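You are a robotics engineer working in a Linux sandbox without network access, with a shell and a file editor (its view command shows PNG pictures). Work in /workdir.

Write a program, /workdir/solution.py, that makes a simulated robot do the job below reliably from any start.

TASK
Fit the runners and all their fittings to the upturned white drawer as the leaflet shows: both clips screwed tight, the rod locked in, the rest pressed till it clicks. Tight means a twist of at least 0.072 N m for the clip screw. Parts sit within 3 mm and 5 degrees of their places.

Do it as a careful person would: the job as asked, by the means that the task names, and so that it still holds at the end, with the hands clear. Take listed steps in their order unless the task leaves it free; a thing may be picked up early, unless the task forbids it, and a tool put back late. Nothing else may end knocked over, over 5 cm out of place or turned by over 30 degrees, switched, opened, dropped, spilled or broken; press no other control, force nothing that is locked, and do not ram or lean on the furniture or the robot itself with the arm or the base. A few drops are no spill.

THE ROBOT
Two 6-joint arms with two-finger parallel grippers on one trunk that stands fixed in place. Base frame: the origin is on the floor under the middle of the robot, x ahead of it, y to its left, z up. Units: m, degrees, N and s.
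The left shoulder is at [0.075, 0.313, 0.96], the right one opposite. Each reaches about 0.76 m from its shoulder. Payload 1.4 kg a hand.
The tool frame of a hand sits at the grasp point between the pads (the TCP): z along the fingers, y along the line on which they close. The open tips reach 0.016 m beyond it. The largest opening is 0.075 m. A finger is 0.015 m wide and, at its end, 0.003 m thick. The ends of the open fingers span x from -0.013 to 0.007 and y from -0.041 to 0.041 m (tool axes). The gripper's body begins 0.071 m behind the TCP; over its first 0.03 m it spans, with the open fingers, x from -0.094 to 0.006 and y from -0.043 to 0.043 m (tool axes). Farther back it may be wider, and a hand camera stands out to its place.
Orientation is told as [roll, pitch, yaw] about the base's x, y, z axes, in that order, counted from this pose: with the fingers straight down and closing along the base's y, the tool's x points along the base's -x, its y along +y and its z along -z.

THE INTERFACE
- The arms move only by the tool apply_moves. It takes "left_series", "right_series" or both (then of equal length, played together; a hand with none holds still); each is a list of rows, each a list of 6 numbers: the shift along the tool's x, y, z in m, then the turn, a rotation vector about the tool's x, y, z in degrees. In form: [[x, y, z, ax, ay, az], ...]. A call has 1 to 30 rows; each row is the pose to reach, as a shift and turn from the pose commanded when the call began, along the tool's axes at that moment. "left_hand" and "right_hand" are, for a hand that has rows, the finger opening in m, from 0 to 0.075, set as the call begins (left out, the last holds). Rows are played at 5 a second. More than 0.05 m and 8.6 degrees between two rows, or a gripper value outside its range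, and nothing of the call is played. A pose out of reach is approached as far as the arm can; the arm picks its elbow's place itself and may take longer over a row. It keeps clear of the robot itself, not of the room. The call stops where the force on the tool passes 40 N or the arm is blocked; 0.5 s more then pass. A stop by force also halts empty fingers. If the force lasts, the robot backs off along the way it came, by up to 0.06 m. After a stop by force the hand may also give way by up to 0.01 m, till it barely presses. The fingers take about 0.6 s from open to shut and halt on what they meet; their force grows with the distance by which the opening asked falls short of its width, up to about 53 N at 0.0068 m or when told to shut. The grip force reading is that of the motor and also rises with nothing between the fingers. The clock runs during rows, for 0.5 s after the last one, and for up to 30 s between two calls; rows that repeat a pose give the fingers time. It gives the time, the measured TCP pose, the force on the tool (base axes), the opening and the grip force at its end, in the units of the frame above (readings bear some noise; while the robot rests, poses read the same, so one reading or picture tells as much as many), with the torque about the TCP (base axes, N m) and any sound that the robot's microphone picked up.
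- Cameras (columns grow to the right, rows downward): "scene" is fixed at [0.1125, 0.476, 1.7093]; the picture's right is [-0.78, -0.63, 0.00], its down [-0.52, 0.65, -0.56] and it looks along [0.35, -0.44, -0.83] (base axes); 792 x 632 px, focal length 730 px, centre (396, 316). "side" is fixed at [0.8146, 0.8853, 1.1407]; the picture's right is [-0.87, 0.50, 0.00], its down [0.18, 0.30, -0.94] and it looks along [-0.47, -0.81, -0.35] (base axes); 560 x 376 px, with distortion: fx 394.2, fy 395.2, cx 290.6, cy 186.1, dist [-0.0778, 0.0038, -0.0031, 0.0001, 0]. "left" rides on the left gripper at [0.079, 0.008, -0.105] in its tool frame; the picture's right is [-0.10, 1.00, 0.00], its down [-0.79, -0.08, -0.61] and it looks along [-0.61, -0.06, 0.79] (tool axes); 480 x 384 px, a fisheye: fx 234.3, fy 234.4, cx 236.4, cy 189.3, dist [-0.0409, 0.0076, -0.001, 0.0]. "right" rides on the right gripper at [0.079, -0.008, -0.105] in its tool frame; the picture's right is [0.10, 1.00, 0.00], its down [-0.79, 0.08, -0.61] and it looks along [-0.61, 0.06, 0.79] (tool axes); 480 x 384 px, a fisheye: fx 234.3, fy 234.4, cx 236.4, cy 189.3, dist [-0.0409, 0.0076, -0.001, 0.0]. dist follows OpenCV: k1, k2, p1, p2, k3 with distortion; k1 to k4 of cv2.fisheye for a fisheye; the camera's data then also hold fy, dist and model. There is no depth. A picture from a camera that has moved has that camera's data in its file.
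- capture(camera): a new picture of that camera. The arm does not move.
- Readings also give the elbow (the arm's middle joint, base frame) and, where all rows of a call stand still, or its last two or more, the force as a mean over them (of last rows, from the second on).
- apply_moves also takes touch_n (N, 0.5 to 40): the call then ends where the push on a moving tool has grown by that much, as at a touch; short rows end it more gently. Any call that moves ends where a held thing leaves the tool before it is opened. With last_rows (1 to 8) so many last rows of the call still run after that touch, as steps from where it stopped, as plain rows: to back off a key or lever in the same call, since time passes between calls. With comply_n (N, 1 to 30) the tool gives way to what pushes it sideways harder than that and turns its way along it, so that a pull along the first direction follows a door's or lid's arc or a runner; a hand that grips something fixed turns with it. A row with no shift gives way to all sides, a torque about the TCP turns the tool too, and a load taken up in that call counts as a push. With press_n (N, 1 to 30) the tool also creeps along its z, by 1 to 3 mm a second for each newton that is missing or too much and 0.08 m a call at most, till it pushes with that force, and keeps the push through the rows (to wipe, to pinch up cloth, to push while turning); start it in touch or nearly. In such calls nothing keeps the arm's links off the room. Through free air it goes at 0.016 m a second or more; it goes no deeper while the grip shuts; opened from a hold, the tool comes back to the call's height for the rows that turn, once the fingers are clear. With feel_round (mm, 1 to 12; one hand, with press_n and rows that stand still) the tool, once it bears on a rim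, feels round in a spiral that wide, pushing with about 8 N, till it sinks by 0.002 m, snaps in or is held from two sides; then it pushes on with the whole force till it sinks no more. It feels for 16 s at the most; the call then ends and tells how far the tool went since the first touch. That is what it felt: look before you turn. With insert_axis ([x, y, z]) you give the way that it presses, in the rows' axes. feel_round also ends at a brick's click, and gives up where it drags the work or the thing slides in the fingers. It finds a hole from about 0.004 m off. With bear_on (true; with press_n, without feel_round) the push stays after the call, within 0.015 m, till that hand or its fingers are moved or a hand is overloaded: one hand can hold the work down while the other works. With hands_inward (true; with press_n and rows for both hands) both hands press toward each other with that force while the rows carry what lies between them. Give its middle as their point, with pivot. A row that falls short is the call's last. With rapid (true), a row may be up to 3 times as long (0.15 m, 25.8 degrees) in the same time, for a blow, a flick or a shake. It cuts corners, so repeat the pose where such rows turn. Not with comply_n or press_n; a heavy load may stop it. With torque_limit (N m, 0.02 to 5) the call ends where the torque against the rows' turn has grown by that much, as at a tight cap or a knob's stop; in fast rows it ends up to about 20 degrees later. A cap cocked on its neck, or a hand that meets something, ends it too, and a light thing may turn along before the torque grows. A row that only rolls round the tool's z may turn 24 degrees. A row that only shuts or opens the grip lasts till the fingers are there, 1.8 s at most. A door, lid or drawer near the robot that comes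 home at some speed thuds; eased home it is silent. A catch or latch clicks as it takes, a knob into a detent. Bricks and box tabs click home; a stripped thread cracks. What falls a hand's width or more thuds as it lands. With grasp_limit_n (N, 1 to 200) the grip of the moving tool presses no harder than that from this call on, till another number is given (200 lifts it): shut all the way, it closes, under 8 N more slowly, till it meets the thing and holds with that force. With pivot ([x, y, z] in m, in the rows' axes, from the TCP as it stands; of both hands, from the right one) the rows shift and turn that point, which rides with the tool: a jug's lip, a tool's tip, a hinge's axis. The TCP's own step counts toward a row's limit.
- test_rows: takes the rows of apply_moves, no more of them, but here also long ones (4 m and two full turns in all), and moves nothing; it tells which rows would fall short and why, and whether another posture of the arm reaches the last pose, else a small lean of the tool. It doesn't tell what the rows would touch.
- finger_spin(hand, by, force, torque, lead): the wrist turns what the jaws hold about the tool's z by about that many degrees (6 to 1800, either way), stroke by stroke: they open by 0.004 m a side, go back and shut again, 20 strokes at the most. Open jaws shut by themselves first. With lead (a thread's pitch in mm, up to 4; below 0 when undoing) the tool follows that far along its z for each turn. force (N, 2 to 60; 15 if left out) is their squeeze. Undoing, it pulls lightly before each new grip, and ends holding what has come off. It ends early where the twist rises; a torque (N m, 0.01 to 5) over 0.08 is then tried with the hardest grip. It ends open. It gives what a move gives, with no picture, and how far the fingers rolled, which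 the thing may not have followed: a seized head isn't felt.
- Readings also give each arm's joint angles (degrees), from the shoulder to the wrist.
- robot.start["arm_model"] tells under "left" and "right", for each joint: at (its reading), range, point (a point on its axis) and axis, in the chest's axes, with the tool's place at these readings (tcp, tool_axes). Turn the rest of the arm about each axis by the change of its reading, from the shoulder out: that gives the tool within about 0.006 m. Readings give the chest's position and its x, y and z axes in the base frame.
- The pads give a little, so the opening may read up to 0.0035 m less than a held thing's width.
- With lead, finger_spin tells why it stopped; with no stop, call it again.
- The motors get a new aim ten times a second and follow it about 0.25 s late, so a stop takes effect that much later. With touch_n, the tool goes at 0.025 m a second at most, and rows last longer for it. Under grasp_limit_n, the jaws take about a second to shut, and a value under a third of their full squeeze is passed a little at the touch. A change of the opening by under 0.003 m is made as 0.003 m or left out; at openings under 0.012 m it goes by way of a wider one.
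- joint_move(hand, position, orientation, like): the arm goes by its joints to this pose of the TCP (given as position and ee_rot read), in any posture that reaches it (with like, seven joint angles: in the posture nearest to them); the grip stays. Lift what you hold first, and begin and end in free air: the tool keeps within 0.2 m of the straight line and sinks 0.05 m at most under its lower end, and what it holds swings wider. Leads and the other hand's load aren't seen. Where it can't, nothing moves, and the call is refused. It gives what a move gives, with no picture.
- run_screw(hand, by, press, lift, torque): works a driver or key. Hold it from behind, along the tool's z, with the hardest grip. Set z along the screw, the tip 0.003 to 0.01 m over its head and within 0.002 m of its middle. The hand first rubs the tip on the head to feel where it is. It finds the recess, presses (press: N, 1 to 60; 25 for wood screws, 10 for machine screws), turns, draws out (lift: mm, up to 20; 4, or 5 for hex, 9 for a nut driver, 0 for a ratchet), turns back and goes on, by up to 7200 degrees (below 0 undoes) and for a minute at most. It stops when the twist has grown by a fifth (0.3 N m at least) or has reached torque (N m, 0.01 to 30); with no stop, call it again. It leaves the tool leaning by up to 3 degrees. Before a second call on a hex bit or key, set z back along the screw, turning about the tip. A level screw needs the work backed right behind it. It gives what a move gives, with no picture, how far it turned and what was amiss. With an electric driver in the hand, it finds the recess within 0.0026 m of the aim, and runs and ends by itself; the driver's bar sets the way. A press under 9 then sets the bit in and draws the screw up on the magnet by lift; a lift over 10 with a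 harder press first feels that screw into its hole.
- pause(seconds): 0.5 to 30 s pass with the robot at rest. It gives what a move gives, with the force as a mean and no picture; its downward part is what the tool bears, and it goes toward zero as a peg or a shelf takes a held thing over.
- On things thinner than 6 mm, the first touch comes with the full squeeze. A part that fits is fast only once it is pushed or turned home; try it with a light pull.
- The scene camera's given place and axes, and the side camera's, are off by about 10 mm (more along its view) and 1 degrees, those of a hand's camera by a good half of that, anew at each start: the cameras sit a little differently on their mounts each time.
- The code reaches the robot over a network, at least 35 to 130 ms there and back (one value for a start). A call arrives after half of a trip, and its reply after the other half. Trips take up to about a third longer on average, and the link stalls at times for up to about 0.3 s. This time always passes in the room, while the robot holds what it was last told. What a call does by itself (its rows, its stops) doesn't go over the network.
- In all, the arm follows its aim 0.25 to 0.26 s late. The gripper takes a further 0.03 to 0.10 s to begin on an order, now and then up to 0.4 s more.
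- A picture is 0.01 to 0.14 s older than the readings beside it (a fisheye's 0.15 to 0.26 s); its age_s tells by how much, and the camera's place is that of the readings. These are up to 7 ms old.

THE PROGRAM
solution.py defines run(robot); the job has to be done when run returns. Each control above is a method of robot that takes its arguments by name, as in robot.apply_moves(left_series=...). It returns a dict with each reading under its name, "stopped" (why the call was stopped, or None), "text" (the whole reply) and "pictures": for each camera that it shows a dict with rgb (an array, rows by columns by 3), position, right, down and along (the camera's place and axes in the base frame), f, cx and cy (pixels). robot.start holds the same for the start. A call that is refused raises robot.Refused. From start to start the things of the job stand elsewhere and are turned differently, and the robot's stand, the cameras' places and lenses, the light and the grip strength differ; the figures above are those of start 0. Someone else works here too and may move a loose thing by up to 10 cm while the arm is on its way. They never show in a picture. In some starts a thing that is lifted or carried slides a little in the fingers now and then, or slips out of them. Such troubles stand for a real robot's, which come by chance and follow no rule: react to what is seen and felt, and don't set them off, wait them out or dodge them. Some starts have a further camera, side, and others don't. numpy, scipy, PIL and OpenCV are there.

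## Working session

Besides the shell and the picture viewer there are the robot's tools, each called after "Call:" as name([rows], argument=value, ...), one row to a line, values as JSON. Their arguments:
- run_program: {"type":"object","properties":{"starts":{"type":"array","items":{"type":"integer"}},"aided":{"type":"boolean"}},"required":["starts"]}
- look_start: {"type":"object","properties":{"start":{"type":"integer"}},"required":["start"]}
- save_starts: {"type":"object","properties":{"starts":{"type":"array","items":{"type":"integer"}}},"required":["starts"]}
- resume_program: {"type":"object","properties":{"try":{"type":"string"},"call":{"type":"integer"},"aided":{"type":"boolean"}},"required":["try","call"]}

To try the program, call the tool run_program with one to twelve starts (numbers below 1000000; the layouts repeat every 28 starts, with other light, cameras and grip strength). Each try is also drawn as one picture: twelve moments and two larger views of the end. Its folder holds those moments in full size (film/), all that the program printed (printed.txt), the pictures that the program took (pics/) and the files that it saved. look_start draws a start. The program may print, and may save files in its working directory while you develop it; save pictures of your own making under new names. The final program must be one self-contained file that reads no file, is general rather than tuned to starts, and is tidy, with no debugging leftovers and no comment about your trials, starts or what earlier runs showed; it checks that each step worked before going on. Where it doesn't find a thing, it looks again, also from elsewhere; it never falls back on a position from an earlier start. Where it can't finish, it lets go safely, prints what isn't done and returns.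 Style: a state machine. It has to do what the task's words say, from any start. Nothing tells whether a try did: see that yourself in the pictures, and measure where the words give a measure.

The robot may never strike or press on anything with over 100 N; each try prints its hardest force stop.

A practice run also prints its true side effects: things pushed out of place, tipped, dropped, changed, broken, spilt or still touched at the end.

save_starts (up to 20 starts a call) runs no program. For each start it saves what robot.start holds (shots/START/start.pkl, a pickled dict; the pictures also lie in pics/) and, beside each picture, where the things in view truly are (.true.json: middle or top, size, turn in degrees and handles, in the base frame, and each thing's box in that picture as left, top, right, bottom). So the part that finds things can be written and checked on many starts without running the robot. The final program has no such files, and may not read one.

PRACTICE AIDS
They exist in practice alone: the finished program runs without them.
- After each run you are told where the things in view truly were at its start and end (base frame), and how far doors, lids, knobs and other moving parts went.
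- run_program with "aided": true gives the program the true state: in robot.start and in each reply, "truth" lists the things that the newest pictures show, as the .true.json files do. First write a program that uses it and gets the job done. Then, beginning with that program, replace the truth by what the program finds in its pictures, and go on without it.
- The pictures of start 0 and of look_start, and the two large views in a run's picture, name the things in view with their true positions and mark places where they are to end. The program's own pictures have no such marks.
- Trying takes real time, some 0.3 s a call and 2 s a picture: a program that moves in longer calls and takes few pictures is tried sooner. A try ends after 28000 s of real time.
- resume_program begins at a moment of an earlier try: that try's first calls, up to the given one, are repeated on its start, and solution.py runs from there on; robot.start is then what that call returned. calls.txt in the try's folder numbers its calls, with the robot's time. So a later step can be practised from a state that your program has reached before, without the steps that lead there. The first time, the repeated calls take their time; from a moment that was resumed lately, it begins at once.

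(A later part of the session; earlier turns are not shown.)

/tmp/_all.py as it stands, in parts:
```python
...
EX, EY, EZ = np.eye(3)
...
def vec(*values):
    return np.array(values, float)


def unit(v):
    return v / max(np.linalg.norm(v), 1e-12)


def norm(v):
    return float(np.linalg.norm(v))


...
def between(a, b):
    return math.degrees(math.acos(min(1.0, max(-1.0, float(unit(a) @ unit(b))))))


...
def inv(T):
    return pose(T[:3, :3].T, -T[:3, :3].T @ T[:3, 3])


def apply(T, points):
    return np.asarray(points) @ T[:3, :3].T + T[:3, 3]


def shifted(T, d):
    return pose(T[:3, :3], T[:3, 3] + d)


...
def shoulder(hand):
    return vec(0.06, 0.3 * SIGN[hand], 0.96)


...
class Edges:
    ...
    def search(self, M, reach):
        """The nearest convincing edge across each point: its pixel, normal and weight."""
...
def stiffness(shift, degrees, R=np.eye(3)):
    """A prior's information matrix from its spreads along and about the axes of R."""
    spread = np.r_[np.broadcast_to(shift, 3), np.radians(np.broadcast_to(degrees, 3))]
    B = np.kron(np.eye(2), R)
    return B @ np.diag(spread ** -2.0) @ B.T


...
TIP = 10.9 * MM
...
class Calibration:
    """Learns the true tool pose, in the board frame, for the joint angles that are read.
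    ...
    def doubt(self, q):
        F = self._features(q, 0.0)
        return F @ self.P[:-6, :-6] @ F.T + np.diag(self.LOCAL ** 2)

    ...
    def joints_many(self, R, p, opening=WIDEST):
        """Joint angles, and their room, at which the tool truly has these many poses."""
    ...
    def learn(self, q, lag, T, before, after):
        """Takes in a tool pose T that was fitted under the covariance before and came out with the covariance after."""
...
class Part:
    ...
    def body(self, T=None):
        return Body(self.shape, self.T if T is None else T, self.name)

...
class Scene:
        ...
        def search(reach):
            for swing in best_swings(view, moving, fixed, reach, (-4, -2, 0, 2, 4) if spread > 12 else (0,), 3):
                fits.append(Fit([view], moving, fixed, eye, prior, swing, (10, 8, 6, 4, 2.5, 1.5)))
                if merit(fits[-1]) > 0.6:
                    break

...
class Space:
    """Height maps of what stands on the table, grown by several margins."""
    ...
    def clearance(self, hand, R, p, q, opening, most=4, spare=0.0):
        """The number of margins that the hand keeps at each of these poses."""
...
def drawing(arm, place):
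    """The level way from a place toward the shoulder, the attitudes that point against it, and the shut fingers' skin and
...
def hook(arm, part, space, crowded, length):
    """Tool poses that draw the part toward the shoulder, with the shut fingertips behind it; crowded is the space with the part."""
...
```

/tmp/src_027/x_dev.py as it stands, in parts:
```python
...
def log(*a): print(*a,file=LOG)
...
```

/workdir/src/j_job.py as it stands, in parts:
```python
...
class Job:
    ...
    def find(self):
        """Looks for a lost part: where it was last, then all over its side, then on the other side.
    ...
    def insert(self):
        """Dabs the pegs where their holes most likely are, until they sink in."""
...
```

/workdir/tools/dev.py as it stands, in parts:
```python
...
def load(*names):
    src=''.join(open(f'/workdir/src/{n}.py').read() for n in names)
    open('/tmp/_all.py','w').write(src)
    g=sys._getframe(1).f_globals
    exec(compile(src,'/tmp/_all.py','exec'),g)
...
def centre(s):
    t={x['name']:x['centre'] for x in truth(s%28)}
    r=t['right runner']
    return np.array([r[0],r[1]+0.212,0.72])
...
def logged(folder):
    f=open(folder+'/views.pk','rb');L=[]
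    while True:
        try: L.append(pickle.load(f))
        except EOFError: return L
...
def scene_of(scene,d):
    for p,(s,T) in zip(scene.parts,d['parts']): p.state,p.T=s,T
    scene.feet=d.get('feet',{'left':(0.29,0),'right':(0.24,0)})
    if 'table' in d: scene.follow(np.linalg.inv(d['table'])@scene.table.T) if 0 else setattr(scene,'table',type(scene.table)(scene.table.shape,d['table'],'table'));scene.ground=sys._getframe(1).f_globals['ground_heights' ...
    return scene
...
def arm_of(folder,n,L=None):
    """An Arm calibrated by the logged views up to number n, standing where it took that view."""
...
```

```bash
cd /workdir && awk '{t=$1+0; if (match($0,/t=[0-9]+/)) t=substr($0,RSTART+2,RLENGTH-2)+0; if (t>=3075 && t<=3500) print}' runs/037_start609/log.txt | cut -c1-170 | grep -v " go \| view \|cover\| pull \|spot" | head -90; grep -n "right lock" runs/037_start609/log.txt | grep "==" | head -24 | cut -c1-100
```

```text
 3075 check 0.61 [0.2 0.3 -0.5 0.0 -0.0 -0.1] () TRUE([98.5 2.3 119.0] -90 9)
 3075 == right lock loose 5 #1438 [304.3 -353.8 7.0] tilt 27
 3075 take R 3.7/12.5 w9 o18 lean64c cz0.9 tip [-9.3 -1.7 4.3] c [0.0 0.0 1.0] 
 3086 hover 0.59 0.84 [-0.1 -0.5 -0.8 0.3 0.6 0.3] tilt 27
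 3097 reach 3 [5.9 -3.7 17.4] [4.1 -1.8 10.2] [0.4 2.1 1.7 -0.2 1.3 1.9]
 3110 anchor [-1.0 0.7 1.1 1.0 0.5 -1.3] 0.9043
 3110 == right lock lost 6 #1451 [304.2 -354.3 6.1] tilt 27
 3122 sighting ((right lock 0.72)) 0.09 tilt 28
 3122 == right lock loose 7 #1458 [303.6 -351.8 7.6] tilt 28
 3122 take NONE
 3122 hook 4 14 lean55f cz-0.8 [11.1 -4.2 15.2]
 3130 reach 1 [1.9 0.4 2.9] [-1.2 -0.8 -1.9] [0.4 2.0 1.4 -0.5 1.1 1.8]
 3140 hooked [-11.7 0.6 -3.5] 
 3144 == right lock lost 7 #1465 [303.6 -351.8 7.6] tilt 28
 3152 sighting ((right lock 0.75)) 0.11 tilt 25
 3152 == right lock loose 8 #1471 [304.2 -351.8 7.2] tilt 25
 3152 take NONE
 3152 hook 4 14 lean55f cz-0.8 [11.7 -2.8 14.7]
 3163 reach 0 [-0.9 1.7 -1.1] [-0.9 1.7 -1.1] [0.5 1.7 2.1 -1.0 1.2 1.8]
 3173 hooked [-8.5 -2.2 -1.5] 
 3176 == right lock lost 8 #1477 [304.2 -351.8 7.2] tilt 25
 3186 sighting ((right lock 0.74)) 0.12 tilt 1
 3186 == right lock loose 9 #1483 [310.0 -351.5 6.3] tilt 1
 3186 take NONE
 3186 hook 4 14 lean55f cz0.8 [3.6 2.0 9.4]
 3194 reach 0 [-1.4 -0.3 -0.4] [-1.4 -0.3 -0.4] [0.4 1.2 2.8 -1.2 0.9 1.7]
 3204 hooked [-7.5 2.0 -1.0] 
 3208 == right lock lost 9 #1489 [310.0 -351.5 6.3] tilt 1
 3220 sighting ((right lock 0.71)) 0.12 tilt 27
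 3220 == right lock loose 10 #1496 [321.0 -355.1 7.3] tilt 27
 3220 take R 3.1/11.9 w9 o18 lean63c cz0.9 tip [-9.3 -1.7 4.3] c [0.0 0.0 1.0] 
 3229 hover 0.57 0.87 [0.0 -0.3 -2.2 0.0 0.2 -1.6] tilt 27
 3239 reach 3 [7.2 0.7 17.7] [5.8 -0.6 13.1] [0.4 1.2 2.8 -1.2 0.9 1.7]
 3252 anchor [-0.9 -0.2 2.3 -0.4 -0.2 -0.5] 1.388
 3252 == right lock lost 11 #1509 [321.0 -355.4 5.1] tilt 27
 3263 sighting ((right lock 0.72)) 0.07 tilt 28
 3263 == right lock loose 12 #1516 [319.1 -354.4 7.6] tilt 28
 3263 take NONE
 3263 hook 4 14 lean65c cz0.9 [7.2 -7.8 14.8]
 3277 reach 1 [-0.2 1.3 -2.6] [0.9 1.3 0.3] [0.4 1.6 2.4 -0.9 0.7 1.5]
 3287 hooked [-9.7 1.2 0.0] 
 3290 == right lock lost 12 #1524 [319.1 -354.4 7.6] tilt 28
 3311 sighting ((right lock 0.75)) 0.13 tilt 0
 3311 == right lock loose 13 #1532 [328.0 -354.3 6.2] tilt 0
 3311 take NONE
 3311 hook 4 11 lean65c cz0.9 [-0.9 -6.0 10.3]
 3323 reach 0 [-0.3 0.0 -0.9] [-0.3 0.0 -0.9] [0.4 1.6 2.4 -0.8 0.8 1.3]
 3332 hooked [-9.4 -0.2 1.1] 
 3335 == right lock lost 13 #1539 [328.0 -354.3 6.2] tilt 0
 3343 sighting ((right lock 0.81)) 0.21 tilt 0
 3343 == right lock loose 14 #1545 [338.0 -356.5 7.1] tilt 0
 3343 take NONE
 3343 hook 4 10 lean70c cz0.9 [-1.2 -5.9 10.3]
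 3353 reach 1 [1.3 -1.5 2.3] [0.3 1.6 -2.2] [0.4 1.8 1.7 -0.9 1.0 1.1]
 3362 hooked [-10.2 0.7 -0.8] 
 3366 == right lock lost 14 #1552 [338.0 -356.5 7.1] tilt 0
 3385 sighting ((right lock 0.79)) 0.11 tilt 1
 3385 == right lock loose 15 #1561 [350.2 -360.2 6.3] tilt 1
 3385 take NONE
 3385 drag right -0.02892 lean40c cz0.0 [-83.7 -395.0 31.2]
 3402 reach 3 [0.8 1.6 -0.5] [0.1 -1.9 -0.0] [0.6 1.8 2.2 -1.4 0.9 1.2]
 3436 moved [-112.0 -126.3 -12.4] (TRUE [-107.2 -126.9 -12.5]) corr [0.3 -0.4 0.0 0.0 0.0 0.3]
 3436 == right lock lost 15 #1595 [350.2 -360.2 6.3] tilt 1
 3445 sighting ((right lock 0.7)) 0.04 tilt 1
 3451 sighting ((right lock 0.73)) 0.08 tilt 2
 3451 == right lock loose 16 #1605 [375.8 -349.5 6.1] tilt 2
 3451 take NONE
 3451 == right lock lost 17 #1605 [375.8 -349.5 6.1] tilt 2
 3464 sighting ((right lock 0.8)) 0.11 tilt 0
 3464 == right lock loose 18 #1613 [375.1 -349.0 6.0] tilt 0
 3464 take NONE
 3464 == right lock lost 19 #1613 [375.1 -349.0 6.0] tilt 0
 3475 sighting ((right lock 0.76)) 0.08 tilt 1
 3475 == right lock loose 20 #1621 [376.1 -349.1 6.1] tilt 1
 3475 take NONE
 3475 == right lock lost 21 #1621 [376.1 -349.1 6.1] tilt 1
 3486 sighting ((right lock 0.77)) 0.11 tilt 2
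 3486 == right lock loose 22 #1629 [376.1 -349.1 6.0] tilt 2
 3486 take NONE
 3486 == right lock lost 23 #1629 [376.1 -349.1 6.0] tilt 2
 3497 sighting ((right lock 0.78)) 0.12 tilt 1
 3497 == right lock loose 24 #1637 [376.3 -349.0 6.1] tilt 1
 3497 take NONE
 3497 GIVE UP right lock
 3497 == left lock slot 0 #1637 [105.0 330.0 19.8] tilt 0
 3497 take L 0.4/1.4 w22 o36 lean30c cz0.0 tip [2.8 0.0 4.7] c [0.0 1.0 0.0] 
415: 1148 == right lock loose 0 #519 [188.6 -362.1 8.0] tilt 25
497: 1284 == right lock lost 0 #586 [188.6 -362.1 8.0] tilt 25
681: 1636 == right lock lost 1 #762 [188.1 -362.2 7.7] tilt 26
760: 1766 == right lock lost 2 #834 [193.8 -372.3 7.8] tilt 26
884: 2005 == right lock lost 3 #947 [195.8 -385.0 7.3] tilt 26
1026: 2260 == right lock lost 4 #1071 [251.4 -369.7 7.2] tilt 25
1360: 3075 == right lock loose 5 #1438 [304.3 -353.8 7.0] tilt 27
1369: 3110 == right lock lost 6 #1451 [304.2 -354.3 6.1] tilt 27
1378: 3122 == right lock loose 7 #1458 [303.6 -351.8 7.6] tilt 28
1385: 3144 == right lock lost 7 #1465 [303.6 -351.8 7.6] tilt 28
1394: 3152 == right lock loose 8 #1471 [304.2 -351.8 7.2] tilt 25
1401: 3176 == right lock lost 8 #1477 [304.2 -351.8 7.2] tilt 25
1410: 3186 == right lock loose 9 #1483 [310.0 -351.5 6.3] tilt 1
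1417: 3208 == right lock lost 9 #1489 [310.0 -351.5 6.3] tilt 1
1426: 3220 == right lock loose 10 #1496 [321.0 -355.1 7.3] tilt 27
1434: 3252 == right lock lost 11 #1509 [321.0 -355.4 5.1] tilt 27
1443: 3263 == right lock loose 12 #1516 [319.1 -354.4 7.6] tilt 28
1450: 3290 == right lock lost 12 #1524 [319.1 -354.4 7.6] tilt 28
1459: 3311 == right lock loose 13 #1532 [328.0 -354.3 6.2] tilt 0
1466: 3335 == right lock lost 13 #1539 [328.0 -354.3 6.2] tilt 0
1475: 3343 == right lock loose 14 #1545 [338.0 -356.5 7.1] tilt 0
1482: 3366 == right lock lost 14 #1552 [338.0 -356.5 7.1] tilt 0
1492: 3385 == right lock loose 15 #1561 [350.2 -360.2 6.3] tilt 1
1522: 3436 == right lock lost 15 #1595 [350.2 -360.2 6.3] tilt 1
```

```bash
cd /workdir && cat tools/zv.py; python tools/zv.py 037_start606 3 3 60 69 453 454 455 456 457
```

```text
"""zv.py run_start cols zoom half n1 n2 ...: logged views cropped round the current part, raw and with outline"""
import sys;sys.path.insert(0,'/workdir/tools');from dev import *
load('a_base','b_shapes','c_vision','d_models','e_arm','f_scene','g_space')
folder='/workdir/runs/'+sys.argv[1];L=logged(folder);scene=Scene();ims=[];z=float(sys.argv[3]);h=int(sys.argv[4])
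for a in sys.argv[5:]:
    n=int(a);v,d=view_of(folder,n,L);scene_of(scene,d);p=[p for p in scene.parts if p.name==d['part']][0]
    b=p.body(d['tool']@d['held']) if d['held'] is not None else p.body()
    c=np.clip(v.project(b.centre())[0],h,(v.width-h-1,v.height-h-1)).astype(int)
    for lines in([],[outline(v,[b],v.riders())[::3]]):
        im=draw(v,lines,z)[int((c[1]-h)*z):int((c[1]+h)*z),int((c[0]-h)*z):int((c[0]+h)*z)].copy();cv2.putText(im,a,(3,14),0,0.5,(0,255,0),1);ims.append(im)
grid(ims,int(sys.argv[2]))
```

View /workdir/v/a.png

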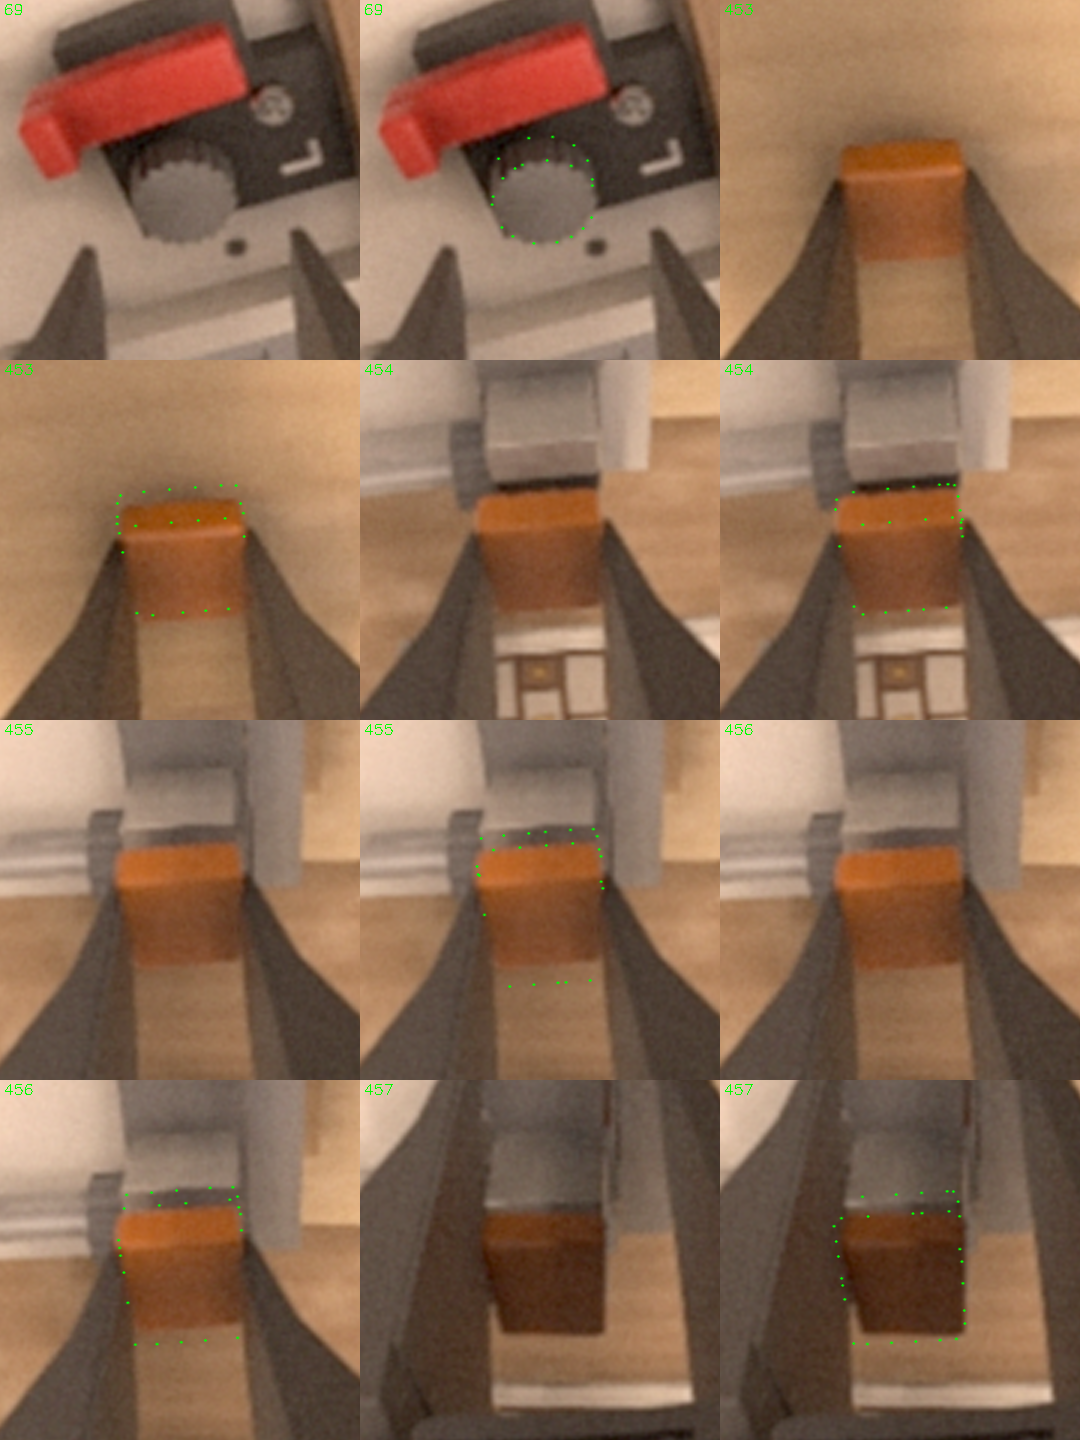

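```bash
cd /workdir && cat src/i_find.py | sed -n 1,75p; grep -n "3110\|3122" runs/037_start609/log.txt | grep view; grep missing runs/037_start609/log.txt
```

```text
# ---------------------------------------------------------------- finding parts

WOOD, NEUTRAL, RED, ORANGE, BLUE = range(5)
FAMILY = np.array([WOOD if PAINT[name] in WOODEN else {'red': RED, 'orange': ORANGE, 'blue': BLUE}.get(name, NEUTRAL) for name in PAINTS])
TINTS = {'board': (0, 0, 0), 'table': (-0.2, -0.26, -0.26), 'white': (0.17, 0.3, 0.54)}
LIGHTNESS = {'black': -1.25, 'steel': -0.3, 'grey': -0.4, 'ivory': 0.05}


def main_paint(part):
    return part.shape.solids[0].paint


def colours_of(view, scene, bodies):
    """Each pixel's colour family and lightness, judged against the wood and the drawer in the same picture."""
    if view.colours is None:
        logs = np.log(cv2.GaussianBlur(view.rgb, (0, 0), 0.7) + 3)
        y, x = np.mgrid[4:view.height:8, 4:view.width:8].reshape(2, -1)
        rays = view.rays(np.c_[x, y])
        depth, _, _, paint, _ = cast(view.T[:3, 3], rays, bodies)
        paint[~view.inside(np.c_[x, y]) | ~scene.in_range(view.T[:3, 3] + rays * np.minimum(depth, 9)[:, None])] = 0
        known = [logs[y, x][paint == PAINT[name]] - tint for name, tint in TINTS.items()]
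        known = np.vstack(known) if sum(map(len, known)) > 10 else np.log(COLOURS[[PAINT['board']]])
        logs -= np.median(known - known[:, 1:2], 0) + np.median(known[:, 1])
        red, blue = logs[..., 0] - logs[..., 1], logs[..., 2] - logs[..., 1]
        cool, light = blue - red, logs[..., 1]
        rules = [(red > 0.26) & (blue < -0.55 * red) & (cool < np.interp(light, (-1.8, -0.8), (-1.3, -0.55))), (red > 0.5), cool > 0.75,
                 cool > np.interp(light, (-1.9, -1.5, -1.15, -0.5), (-0.25, -0.12, 0.02, 0.16))]
        view.colours = np.select(rules, [ORANGE, RED, BLUE, NEUTRAL], WOOD).astype(np.uint8), light
    return view.colours


def find_leaflet(views, scene, hand):
    """Takes in where the table's wood gives way to the leaflet behind one side of the board."""
    x, y = (a.ravel() for a in np.meshgrid(np.arange(0.2, 0.35, 0.002), SIGN[hand] * np.arange(0.1, 0.42, 0.005)))
    points, votes = apply(scene.table.T, np.c_[x, y, 0 * x]), np.zeros(len(x))
    for view in views:
        bodies, eye, pixels = scene.landmarks() + scene.surroundings() + view.riders(), view.T[:3, 3], view.project(points)
        far = np.linalg.norm(points - eye, axis=1)
        seen = view.inside(pixels) & (cast(eye, (points - eye) / far[:, None], bodies)[0] > far - 0.002) & (view.score > 0.4)
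        wood = colours_of(view, scene, bodies)[0][tuple(pixels[seen, ::-1].round().astype(int).T)] == WOOD
        votes[seen] += np.where(wood, 1, -1.5) / far[seen] ** 2
    lines = [(middle, slope) for middle in np.arange(0.21, 0.33, 0.002) for slope in np.arange(-0.2, 0.21, 0.01)]
    if (votes > 0).sum() > 100:
        scene.feet[hand] = max(lines, key=lambda line: votes[x < line[0] + line[1] * (y - 0.26 * SIGN[hand])].sum())
        scene.ground = ground_heights(scene.table.T, scene.feet)


class Patch:
    """The pixels of a view round a place: what is known to lie there, and where something else shows."""

    def __init__(self, view, scene, part=None, centre=None, radius=None):
        bodies = scene.landmarks(part) + scene.surroundings(part) + view.riders()
        family, light = colours_of(view, scene, bodies)
        self.view, self.eye = view, view.T[:3, 3]
        low, high = vec(0, 0), vec(view.width, view.height)
        if centre is not None:
            middle, reach = view.project(centre)[0], 1.15 * view.focal[0] * radius / max(norm(centre - self.eye), 0.05) + 3
            low, high = np.clip(middle - reach, low, high - 4), np.clip(middle + reach, low + 4, high)
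        window = np.s_[int(low[1]):int(high[1]), int(low[0]):int(high[0])]
        y, x = np.mgrid[window]
        self.size, self.pixels = x.shape, np.c_[x.ravel(), y.ravel()].astype(float)
        self.rays = view.rays(self.pixels)
        self.depth, _, _, paint, normal = cast(self.eye, self.rays, bodies)
        self.behind = self.eye + self.rays * np.minimum(self.depth, 9)[:, None]
        fair = view.inside(self.pixels) & scene.in_range(self.behind) & self._shrunk(self.depth > 0.095, 4)
        wood = self._shrunk(fair & (FAMILY[paint] == WOOD) & (paint > 0))
        white = self._shrunk(fair & (paint == PAINT['white']) & (normal[:, 2] > 0.9))
        self.rgb, self.light, shows = view.rgb[window], light[window].ravel(), family[window].ravel()
        shade = cv2.morphologyEx(light, cv2.MORPH_CLOSE, np.ones((45, 45)))[window].ravel()
        dark = self.light < np.maximum(shade, (np.median(self.light[white]) if white.any() else 0) - 0.4) - 0.45
        self.plain = wood | white
        self.shows = np.where(wood | white & ((shows != NEUTRAL) | dark), shows, WOOD)
        self.shows[white & (shows == WOOD) & dark] = NEUTRAL
1375: 3122   view 321 #1458 0.66 [0.2 0.6 0.2 -0.1 -0.0 -0.1]
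   31 missing (right wheel right lever right damper right bearing right lock) [294.0 0.0]
  124 missing (left wheel left buffer left bearing) [296.0 0.0]
```

```bash
cd /workdir && python - <<'E'
import re,glob
for f in sorted(glob.glob('runs/03[2-7]_*/log.txt')):
    name='';prev=''
    for line in open(f):
        if ' == ' in line: name=' '.join(line.split()[2:4])
        m=re.search(r' held (\S+) (\S+) (\d+) \[(.*?)\] (.*)',line)
        if m:
            v=list(map(float,m[4].split()))
            if max(map(abs,v[3:]))>9: print(f[5:17],line.split()[0],name,m[1],m[2],m[3],v[4],m[5][:40],'| prev',prev)
        w=line.split()
        if len(w)>1 and w[1] in('shut','dab','push','leave','fast'): prev=w[1]
E
echo; python - <<'E'
import re,glob
for f in sorted(glob.glob('/workdir/runs/03[2-7]_*/log.txt')):
    name=''
    L=open(f).read().split('\n')
    for i,line in enumerate(L):
        if ' == ' in line: name=' '.join(line.split()[2:4])
        if ' fast ' in line:
            nxt=next((l for l in L[i:i+14] if ' check ' in l),'')
            print(f[14:26],name,line[:60],'|',nxt[:8]+nxt[8:18],nxt[nxt.find('TRUE'):])
E
```

```text
033_start345 1955 right lock 0.46 0.63 78 -21.4 tilt 21 | prev shut
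033_start345 1962 right lock 0.44 0.79 82 25.2 tilt 24 | prev leave
033_start361 496 right wheel 0.39 0.61 43 22.4 tilt 19/38 ERR[-2.8 0.4 0.6] | prev shut
033_start369 849 left damper 0.38 0.52 250 11.2 tilt 102/93 ERR[-0.2 1.2 -0.3] | prev leave
033_start393 1118 left lever 0.02 0.52 87 18.9 tilt 71/89 ERR[-5.1 10.4 2.7] | prev leave
033_start395 1469 left wheel 0.35 0.47 29 48.8 tilt 87/38 ERR[1.2 -8.7 3.9] | prev shut
033_start395 1479 left wheel 0.11 0.54 48 -51.0 tilt 51/50 ERR[0.5 -3.1 -0.2] | prev leave
033_start405 2726 left lock 0.43 0.61 52 26.4 tilt 28/3 ERR[3.2 0.6 -2.1] | prev dab
033_start405 2878 left lock 0.4 0.54 73 -15.0 tilt 9/24 ERR[3.0 -1.6 -0.1] | prev shut
033_start405 2976 left lock 0.45 0.6 56 -15.1 tilt 16/1 ERR[3.6 1.3 -1.7] | prev shut
033_start405 2988 left lock 0.32 0.46 58 -35.2 tilt 35/16 ERR[5.5 4.1 1.1] | prev leave
033_start406 304 left wheel 0.49 0.63 47 -19.8 tilt 21/39 ERR[-2.0 -0.4 -1.0] | prev shut
033_start406 1367 left buffer 0.42 0.56 18 -50.5 tilt 141/93 ERR[-1.1 1.7 -5.6] | prev shut
033_start412 373 left lever 0.4 0.59 56 51.2 tilt 40/90 ERR[-1.2 2.0 -7.1] | prev shut
033_start412 380 left lever 0.26 0.78 107 -48.0 tilt 48/50 ERR[-1.1 -0.2 -4.3] | prev leave
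033_start412 891 left buffer 0.43 0.64 27 -27.0 tilt 117/92 ERR[-1.1 1.0 -4.6] | prev shut
034_start431 1940 right buffer 0.29 0.81 20 -43.9 tilt 137/178 ERR[-1.6 1.6 -3.6] | prev leave
034_start444 1824 left bearing 0.45 0.6 52 15.9 tilt 16/1 ERR[-3.2 0.6 0.6] | prev push
034_start446 1561 right buffer 0 0.56 17 36.0 tilt 38/4 ERR[1.0 -0.1 6.5] | prev dab
034_start446 2057 left lock 0.25 0.56 72 -47.3 tilt 46/0 ERR[-0.5 -1.0 5.2] | prev leave
035_start460 692 left lock 0.25 0.67 56 -40.1 tilt 40/6 ERR[0.7 0.4 4.6] | prev dab
037_start606 2994 left lock 0.29 0.65 67 -28.6 tilt 28/1 ERR[-0.3 0.1 1.9] | prev leave
037_start608 218 right clip 0.07 0.84 138 -9.7 tilt 5/6 ERR[0.7 -0.9 -0.8] | prev leave

034_start428 right bearing  1610 fast False [11.5 4.4 26.3] () |  1648 check 0.93 [  
034_start428 right bearing  1669 fast False [10.1 3.3 17.1] () |  
034_start428 right bearing  1730 fast False [14.0 5.0 32.0] () |  
034_start428 right bearing  1794 fast False [16.3 4.7 33.2] () |  1832 check 0.92 [  
034_start428 right bearing  1847 fast False [10.8 3.3 27.5] () |  1884 check 0.88 [  
034_start428 right bearing  1904 fast False [14.4 1.7 24.2] () |  1941 check 0.88 [  
034_start428 right bearing  1962 fast False [13.2 5.1 27.7] () |  1999 check 0.89 [  
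034_start428 right bearing  2026 fast False [12.8 3.8 24.7] () |  2064 check 0.86 [  
034_start428 right bearing  2112 fast False [14.1 4.6 26.6] () |  2149 check 0.93 [  
034_start428 right bearing  2170 fast False [11.5 3.9 26.0] () |  2208 check 0.92 [  
034_start428 right bearing  2225 fast False [12.3 3.7 27.3] () |  
034_start428 right bearing  2298 fast False [14.3 2.6 28.2] () |  
034_start428 right bearing  2384 fast False [12.6 2.2 26.0] () |  2421 check 0.93 [  
034_start428 right bearing  2438 fast False [13.2 3.8 22.8] () |  2475 check 0.88 [  
034_start428 right bearing  2494 fast False [15.8 5.9 33.2] () |  2532 check 0.94 [  
034_start428 right bearing  2551 fast False [17.3 5.4 36.0] () |  
034_start428 right bearing  2618 fast False [10.3 3.4 23.1] () |  
034_start428 right bearing  2682 fast False [14.7 4.9 29.6] () |  
034_start428 right bearing  2742 fast False [14.1 2.9 32.2] () |  2779 check 0.9 [0  
034_start428 right bearing  2802 fast False [15.5 2.9 28.5] () |  2840 check 0.89 [  
034_start428 right bearing  2863 fast False [14.8 3.9 27.9] () |  
034_start428 right bearing  2934 fast False [14.0 5.3 34.7] () |  2972 check 0.92 [  
034_start428 right bearing  2987 fast False [11.1 2.8 21.5] () |  
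034_start428 left bearing  3159 fast False [13.6 -5.5 30.8] () |  
034_start428 left bearing  3239 fast False [13.2 -4.8 24.3] () |  
034_start428 left bearing  3300 fast False [12.7 -4.8 24.1] () |  
034_start428 left bearing  3368 fast False [12.7 -5.7 22.4] () |  
034_start428 left bearing  3436 fast False [15.6 -4.9 29.7] () |  
034_start428 left bearing  3540 fast False [16.4 -8.9 27.9] () |  
034_start428 left bearing  3621 fast False [10.6 -3.4 15.8] () |  
034_start428 left bearing  3731 fast False [17.0 -5.1 27.0] () |  
034_start428 left bearing  3804 fast False [16.2 -5.9 26.3] () |  
034_start428 left bearing  3907 fast False [15.4 -5.7 27.9] () |  
034_start428 left bearing  4008 fast False [14.4 -6.7 25.7] () |  
034_start428 left bearing  4095 fast False [15.3 -7.3 28.1] () |  
034_start428 left bearing  4191 fast False [15.3 -4.9 23.9] () |  
034_start432 left bearing  1560 fast False [12.4 -4.4 24.0] () |  
034_start432 left bearing  1700 fast False [8.9 -4.4 18.3] () |  
034_start432 left bearing  1763 fast False [12.7 -7.6 26.2] () |  1800 check 0.56 [ TRUE([99.0 114.0 116.0] -90 0)
034_start432 left bearing  1823 fast False [9.6 -5.9 21.5] () |  
034_start432 left bearing  1887 fast False [13.1 -5.4 25.0] () |  1923 check 0.4 [0 TRUE([99.0 114.0 116.0] -90 0)
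034_start432 left bearing  1940 fast False [8.0 -3.5 18.6] () |  
034_start432 left bearing  2028 fast False [8.4 -5.5 15.8] () |  2066 check 0.43 [ TRUE([99.0 114.0 116.0] -91 0)
034_start432 left bearing  2084 fast False [12.6 -5.3 24.4] () |  
034_start432 left bearing  2166 fast False [13.3 -8.2 26.3] () |  
034_start432 left bearing  2236 fast False [10.0 -9.4 24.2] () |  
034_start432 left bearing  2321 fast False [13.0 -7.9 30.1] () |  2358 check 0.39 [ TRUE([99.0 114.0 116.0] -92 0)
034_start432 left bearing  2376 fast False [10.4 -5.6 26.6] () |  
034_start444 left bearing  1797 fast False [8.8 -4.5 19.0] () |  
037_start606 left lock  3011 fast True [-2.0 -1.4 3.2] () |  3023 check 0.16 [ TRUE([97.9 114.2 132.0] -91 0)
```

```bash
cd /workdir && cat > tools/t_hook9.py <<'E'
import sys,re
sys.path.insert(0,'/workdir/tools')
from dev import *
load('a_base','b_shapes','c_vision','d_models','e_arm','f_scene','g_space','i_find','h_grasp')
def note(*a): pass
def setup(run,n,kind,hand):
    L=logged(run);d=L[n-1]
    A=arm_of(run,n,L)
    c=A.calibration=Calibration(d['hand'],inv(d['base']))
    for e in L[:n]:
        if e['hand']==d['hand'] and e['score']>0.4 and np.allclose(e['table'],d['table']): B=4*c.doubt(e['q']);c.learn(e['q'],0.0,e['tool'],B,np.linalg.inv(np.linalg.inv(B)+stiffness(0.0004,0.1)))
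    sc=scene_of(Scene(),d);A.shunned=[]
    return A,sc,sc.part(kind,hand),d
if __name__=='__main__':
    A,sc,part,d=setup('runs/037_start609',321,'lock','right');part.state='loose'
    m=part.body().centre();S=apply(A.calibration.base,shoulder('right'));print(m,S,norm((m-S)[:2]),apply(inv(sc.table.T),m),sc.feet,np.ptp(apply(part.T,part.hull),axis=0))
    way=unit((S-m)*vec(1,1,0))
    for k in range(0,30,5):
        part.T=shifted(part.T,way*0.005*(k>0));t=time.time()
        h=hook(A,part,Space(sc,part),Space(sc),0.06);print(k,len(h),h and (between(h[0][:3,2],-EZ),(apply(h[0],TIP*EZ)-part.body().centre())*1e3),time.time()-t)
    # farthest tip reach at height 4 mm
    way,R,skin,tips=drawing(A,m)
    sp=Space(sc,part)
    for D in np.arange(0.69,0.77,0.005):
        tip=S*vec(1,1,0)-way*D+0.004*EZ;p=tip-tips
        q,room=A.calibration.joints_many(R,p,0.0);ok=room>-6
        cl=np.zeros(len(R));cl[ok]=sp.clearance('right',R[ok],p[ok],q[ok],0.0,3)
        print(round(D,3),[(int(((room>r)&(cl>2)).sum())) for r in (1,0,-2,-4)],[(int(((room>r)&(cl>0)).sum())) for r in (1,0,-2,-4)],room[cl>2].max() if (cl>2).any() else None)
E
python tools/t_hook9.py
```

```text
[ 0.3042 -0.3543  0.0061] [-0.4047 -0.2196  0.2419] 0.7215543428834049 [ 0.2027 -0.3633  0.0061] {'left': (np.float64(0.29600000000000004), np.float64(1.6653345369377348e-16)), 'right': (np.float64(0.29400000000000004), np.float64(1.6653345369377348e-16))} [0.0284 0.0225 0.0202]
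0 14 (59.99999999999999, array([14.7364, -6.3634,  8.0997])) 0.2761726379394531
5 14 (54.99999999999999, array([14.8158, -4.62  ,  7.7529])) 0.32903575897216797
10 14 (54.99999999999999, array([22.522 , -6.9209,  4.7529])) 0.3834700584411621
15 14 (54.99999999999999, array([22.171 , -8.7708,  4.7529])) 0.44278407096862793
20 14 (54.99999999999999, array([26.1306, -0.6769,  1.7935])) 0.5185506343841553
25 14 (54.99999999999999, array([26.4066, -4.6819,  1.9478])) 0.577476978302002
0.69 [241, 250, 268, 280] [284, 295, 317, 330] 19.537972992233076
0.695 [214, 222, 238, 253] [255, 264, 283, 299] 18.270090752392928
0.7 [189, 202, 217, 225] [246, 260, 276, 286] 17.960037470571123
0.705 [190, 197, 209, 220] [224, 231, 246, 258] 17.37698375540388
0.71 [163, 174, 185, 195] [195, 207, 219, 231] 15.999603200076386
0.715 [135, 143, 159, 166] [174, 182, 198, 205] 14.537070651933202
0.72 [116, 120, 132, 139] [153, 158, 172, 181] 13.780337970358449
0.725 [93, 101, 111, 118] [131, 140, 153, 161] 12.159285153835764
0.73 [70, 76, 83, 96] [101, 107, 118, 131] 10.390470681471996
0.735 [49, 53, 61, 67] [74, 79, 91, 98] 8.421872769254424
0.74 [23, 28, 36, 43] [45, 52, 61, 69] 6.16000380901678
0.745 [8, 10, 17, 19] [28, 31, 39, 43] 3.4079742985644508
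0.75 [0, 0, 2, 3] [8, 10, 16, 20] -0.46147578885567153
0.755 [0, 0, 0, 0] [0, 0, 2, 3] None
0.76 [0, 0, 0, 0] [0, 0, 0, 0] None
0.765 [0, 0, 0, 0] [0, 0, 0, 0] None
0.77 [0, 0, 0, 0] [0, 0, 0, 0] None
```

```bash
cd /workdir && for s in 601 606 609; do echo "# $s"; grep -E " hook | moved | == (right|left) (damper|buffer|lock) loose" runs/037_start$s/log.txt | grep -B1 -A1 -E " hook | moved " | grep -v "^--" | cut -c1-110; done | head -90
```

```text
# 601
 1154 == left damper loose 0 #524 [188.7 73.4 8.3] tilt 91
 1204 moved [-54.4 -3.1 -2.9] (TRUE [-52.5 -4.4 -3.2]) corr [0.7 -1.9 0.0 0.0 0.0 -0.2]
 1259 == left damper loose 1 #586 [221.8 61.6 7.7] tilt 91
 1307 moved [-109.1 -4.9 -2.9] (TRUE [-106.6 -5.3 -3.3]) corr [1.9 2.8 -0.0 0.0 0.0 -0.1]
 1365 == left damper loose 2 #646 [253.3 43.6 6.9] tilt 90
 1365 hook 4 7 lean60c cz0.5 [2.1 -12.9 13.6]
 1413 == left damper loose 3 #661 [246.2 44.4 8.5] tilt 50
 1413 hook 0 7 lean60c cz0.6 [17.8 -22.1 11.3]
 1461 == left damper loose 4 #676 [242.3 48.5 7.8] tilt 90
 1461 hook 0 6 lean55c cz0.5 [18.6 -23.1 8.7]
 1502 == left damper loose 5 #693 [224.0 58.2 8.4] tilt 90
 1546 moved [-127.4 -7.1 -2.1] (TRUE [-124.4 -5.9 -2.0]) corr [0.6 2.2 -0.0 0.0 0.0 -0.2]
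 1600 == left damper loose 6 #747 [233.5 51.0 7.0] tilt 90
 1600 hook 0 7 lean40f cz-0.6 [20.6 -25.4 4.0]
 1646 == left damper loose 7 #769 [208.6 64.0 7.8] tilt 90
# 606
 2044 moved [-3.0 -47.7 1.4] (TRUE [-3.4 -47.6 1.4]) corr [2.4 0.7 0.0 0.0 0.0 0.5]
 2341 == left damper loose 1 #1186 [199.0 316.0 7.5] tilt 89
 2391 moved [-53.4 -51.1 2.4] (TRUE [-51.8 -52.1 2.8]) corr [1.4 0.3 -0.0 0.0 0.0 -0.4]
 2412 == left damper loose 2 #1233 [243.7 303.3 7.8] tilt 89
 2552 == left buffer loose 2 #1293 [242.0 386.1 7.6] tilt 90
 2552 hook 0 9 lean45f cz-0.7 [33.7 -10.1 -2.3]
 2595 == left buffer loose 3 #1311 [189.9 372.6 7.8] tilt 90
 2652 == left buffer loose 4 #1336 [-89.6 297.7 25.8] tilt 89
 3072 moved [-0.1 -49.5 6.9] (TRUE [-1.6 -46.6 9.6]) corr [-0.4 5.3 -0.0 0.0 0.0 -0.1]
 3132 moved [-1.2 -48.7 8.8] (TRUE [-1.6 -46.6 9.7]) corr [-9.7 2.1 0.0 0.0 0.0 -1.1]
 3167 moved [2.5 -0.7 3.5] (TRUE [1.4 0.7 4.3]) corr [0.5 -4.6 0.0 0.0 0.0 -0.2]
# 609
 1148 == right lock loose 0 #519 [188.6 -362.1 8.0] tilt 25
 1196 moved [1.5 14.7 -3.6] (TRUE [0.9 13.5 -2.6]) corr [-4.3 -3.7 0.0 0.0 0.0 -0.7]
 1493 == left buffer loose 1 #685 [184.4 193.1 8.0] tilt 89
 1539 == left buffer loose 1 #703 [184.4 193.1 8.0] tilt 89
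 1592 moved [-51.3 9.6 -8.3] (TRUE [-51.2 9.5 -5.9]) corr [1.5 -3.3 0.0 0.0 0.0 -0.6]
 1655 == left buffer loose 2 #770 [225.1 182.0 7.8] tilt 91
 1719 moved [-100.2 7.3 -9.5] (TRUE [-98.5 7.1 -7.4]) corr [2.3 1.5 0.0 0.0 0.0 -0.3]
 1784 == left buffer loose 3 #842 [260.5 167.1 8.4] tilt 90
 1792 hook 0 14 lean55c cz0.8 [23.2 -5.6 2.9]
 1844 == left buffer loose 4 #863 [193.0 182.4 7.5] tilt 89
 1930 == right damper loose 3 #899 [228.9 -127.7 8.4] tilt 90
 1980 moved [-103.4 -48.0 -12.6] (TRUE [-101.4 -48.3 -11.5]) corr [0.2 -0.0 0.0 0.0 0.0 0.2]
 2032 == right damper loose 4 #958 [265.9 -111.8 7.8] tilt 90
 2032 hook 4 4 lean50f cz0.7 [1.6 -7.9 10.9]
 2072 == right damper loose 5 #977 [261.0 -112.9 7.3] tilt 90
 2072 hook 4 6 lean45f cz0.7 [2.9 -6.2 10.8]
 2119 == right damper loose 6 #996 [249.8 -112.1 7.6] tilt 90
 2119 hook 4 4 lean45f cz0.7 [4.4 -1.3 10.8]
 2152 == right damper loose 7 #1009 [254.5 -113.8 8.5] tilt 90
 2152 hook 4 4 lean45f cz0.7 [1.8 -8.9 11.0]
 2186 == right damper loose 8 #1023 [235.3 -191.6 7.5] tilt 89
 2234 moved [-108.9 -101.1 -12.0] (TRUE [-104.4 -102.5 -11.6]) corr [0.1 1.6 0.0 0.0 0.0 0.5]
 2279 == right damper loose 9 #1080 [275.8 -175.0 7.4] tilt 89
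 2279 hook 0 14 lean50f cz0.8 [39.1 -3.0 -2.9]
 2308 == right damper loose 10 #1092 [225.1 -173.4 7.2] tilt 90
 3122 == right lock loose 7 #1458 [303.6 -351.8 7.6] tilt 28
 3122 hook 4 14 lean55f cz-0.8 [11.1 -4.2 15.2]
 3152 == right lock loose 8 #1471 [304.2 -351.8 7.2] tilt 25
 3152 hook 4 14 lean55f cz-0.8 [11.7 -2.8 14.7]
 3186 == right lock loose 9 #1483 [310.0 -351.5 6.3] tilt 1
 3186 hook 4 14 lean55f cz0.8 [3.6 2.0 9.4]
 3220 == right lock loose 10 #1496 [321.0 -355.1 7.3] tilt 27
 3263 == right lock loose 12 #1516 [319.1 -354.4 7.6] tilt 28
 3263 hook 4 14 lean65c cz0.9 [7.2 -7.8 14.8]
 3311 == right lock loose 13 #1532 [328.0 -354.3 6.2] tilt 0
 3311 hook 4 11 lean65c cz0.9 [-0.9 -6.0 10.3]
 3343 == right lock loose 14 #1545 [338.0 -356.5 7.1] tilt 0
 3343 hook 4 10 lean70c cz0.9 [-1.2 -5.9 10.3]
 3385 == right lock loose 15 #1561 [350.2 -360.2 6.3] tilt 1
 3436 moved [-112.0 -126.3 -12.4] (TRUE [-107.2 -126.9 -12.5]) corr [0.3 -0.4 0.0 0.0 0.0 0.3]
 3451 == right lock loose 16 #1605 [375.8 -349.5 6.1] tilt 2
 3497 == right lock loose 24 #1637 [376.3 -349.0 6.1] tilt 1
 3581 moved [-107.1 -61.7 -11.4] (TRUE [-103.3 -62.7 -11.7]) corr [2.9 0.1 0.0 0.0 0.0 0.1]
 3622 moved [-37.7 -58.7 -9.0] (TRUE [-34.1 -57.1 -8.3]) corr [4.1 1.9 0.0 0.0 0.0 -0.5]
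 3666 moved [-31.4 26.1 -12.6] (TRUE [-27.3 26.5 -13.4]) corr [-0.9 -4.8 0.0 0.0 0.0 -0.5]
 3707 moved [14.6 31.5 -8.5] (TRUE [17.5 29.9 -10.2]) corr [5.0 3.0 0.0 0.0 0.0 -0.2]
 3752 moved [12.9 4.7 -7.1] (TRUE [14.5 4.6 -9.7]) corr [1.4 1.4 -0.0 0.0 0.0 0.3]
```

```bash
cd /workdir && python tools/brief.py runs/037_start60[0234578] | grep -v -E ":  Stg\.*p*P?c$" | cut -c1-150
```

```text
# runs/037_start600
  201 +298 right screw:  Stg.c =s23T
  499 +328 left screw:  Stg...c =s23T
  862 +80  left wheel:  Ltg_ Ltg.Pc
  982 +46  right wheel:  Ltg..Pc
 1164 +321 left buffer:  Ltg_ Ltg.28_ Ltg.Pc
 1524 +88  right buffer:  LRg_ Ltg...Pc
 1664 +88  left bearing:  Stg.5p4Pc
 1752 +91  rod:  Stg.6pc
 1843 +67  right lock:  St Stg.Pc
 1910 +294 left lock:  LD ? Lt ? Lt ? Ltk ? Ltg_ Ltg...cD
# runs/037_start602
  220 +317 right screw:  Stg.c =s22xT
  537 +0   left screw:  LN
  537 +0   left wheel:  LR
  537 +0   left screw:  LN
  537 +61  left lever:  Lt ?
  598 +0   left screw:  LN
  598 +41  left lever:  Ltg_
  639 +67  left screw:  LND ?
  706 +14  left wheel:  ?
  720 +9   left buffer:  ?
  729 +24  right buffer:  ?
  753 +18  right bearing:  ?
  771 +391 left screw:  Ltg.c =s23! =sT
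 1162 +69  left lever:  Lt ? Ltg..Pc
 1231 +85  left wheel:  Ltg_ Ltg.Pc
 1393 +110 right runner:  Stg.10Pc
 1586 +97  left buffer:  Ltg_ Ltg...Pc
 1720 +101 right buffer:  Ltg_ Ltg.4Pc
 1821 +222 right bearing:  Lt ? Ltg_ Ltg_ Ltg_ Ltg.pPc
 2163 +91  left lock:  Stg.PcD
# runs/037_start603
  178 +267 right screw:  Stg.c =s19xT
  445 +274 left screw:  Stg.c =s18xT
  758 +80  left wheel:  Ltg_ Ltg.Pc
  911 +123 right runner:  Stg! ? LRg_ Ltg...pPc
 1034 +946 left runner:  Ltg_ Ltg_ Ltg_ Ltg_ Ltg_ Ltg_ Ltg_ Ltg_ Ltg_ Ltg_ Ltg_ Lt ? Ltg_ Ltg_ ? Ltg_ Ltg_ Ltg_ Ltg_ Ltg.6pPc
 2075 +47  right damper:  Ltg..Pc
 2122 +74  right buffer:  LRg_ Ltg.Pc
 2242 +86  left bearing:  Stg! ? Ltg.pPc
 2328 +176 rod:  Stg..p.p_ Ltg..p.pc
# runs/037_start604
  213 +366 right screw:  Stg.c =s17xTs4xT
  579 +384 left screw:  Stg.4c =xs23T
 1008 +116 left wheel:  ? Ltg_ Ltg.Pc
 1171 +97  right wheel:  Ltg_ Ltg..Pc
 1406 +91  left buffer:  Ltg_ Ltg.Pc
 1535 +103 right buffer:  Ltg_ Ltg..Pc
 1722 +262 rod:  Stg.4p...p_ Ltg.9pc
 1984 +43  right lock:  Ltg.Pc
# runs/037_start605
  193 +285 right screw:  Stg...c =s18xT
  478 +326 left screw:  Stg.c =s23T
  904 +48  right lever:  Lt ? LR
  952 +56  left buffer:  Ltg_
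 1008 +0   right lever:  LR
 1008 +43  right buffer:  LRg_
 1051 +57  right lever:  LRD ?
 1108 +10  right wheel:  ?
 1118 +11  right bearing:  ?
 1129 +173 right lever:  Lt ? LRg_ Ltg_ Ltg.Pc
 1302 +86  right wheel:  Ltg_ Ltg.Pc
 1477 +60  left damper:  Stg.6Pc
 1537 +75  left buffer:  Ltg.8Pc
 1657 +45  right buffer:  Ltg..Pc
 1702 +74  right bearing:  Ltg.6ppPc
 1822 +90  rod:  Stg.6pc
 1952 +85  left lock:  Stg.PcD
# runs/037_start607
  203 +281 right screw:  Stg.c =s19xT
  484 +320 left screw:  Stg..c =s23T
 1028 +136 left runner:  Stg! ? LRg_ Ltg.Pc
 1201 +138 left buffer:  Ltg_ Ltg_ Ltg.p4c
 1339 +70  right damper:  St Stg.Pc
 1409 +131 right buffer:  ? Ltg.13Pc
 1540 +95  right bearing:  Ltg_ Ltg.ppPc
 1635 +106 left bearing:  Ltg_ Ltg..pPc
 1819 +45  left lock:  Ltg.Pc
# runs/037_start608
  195 +85  right clip:  Ltg_ Ltg.pc
  280 +279 right screw:  Stg.c =s20xT
  559 +415 left screw:  Ltg.14c =s23T
  974 +116 left lever:  Ltg_ Lt ? Ltg.Pc
 1344 +298 left buffer:  Ltg_ Ltg.28_ Ltg..Pc
 1642 +42  right damper:  Ltg.Pc
 1779 +90  left bearing:  Ltg_ Ltg.ppPc
```

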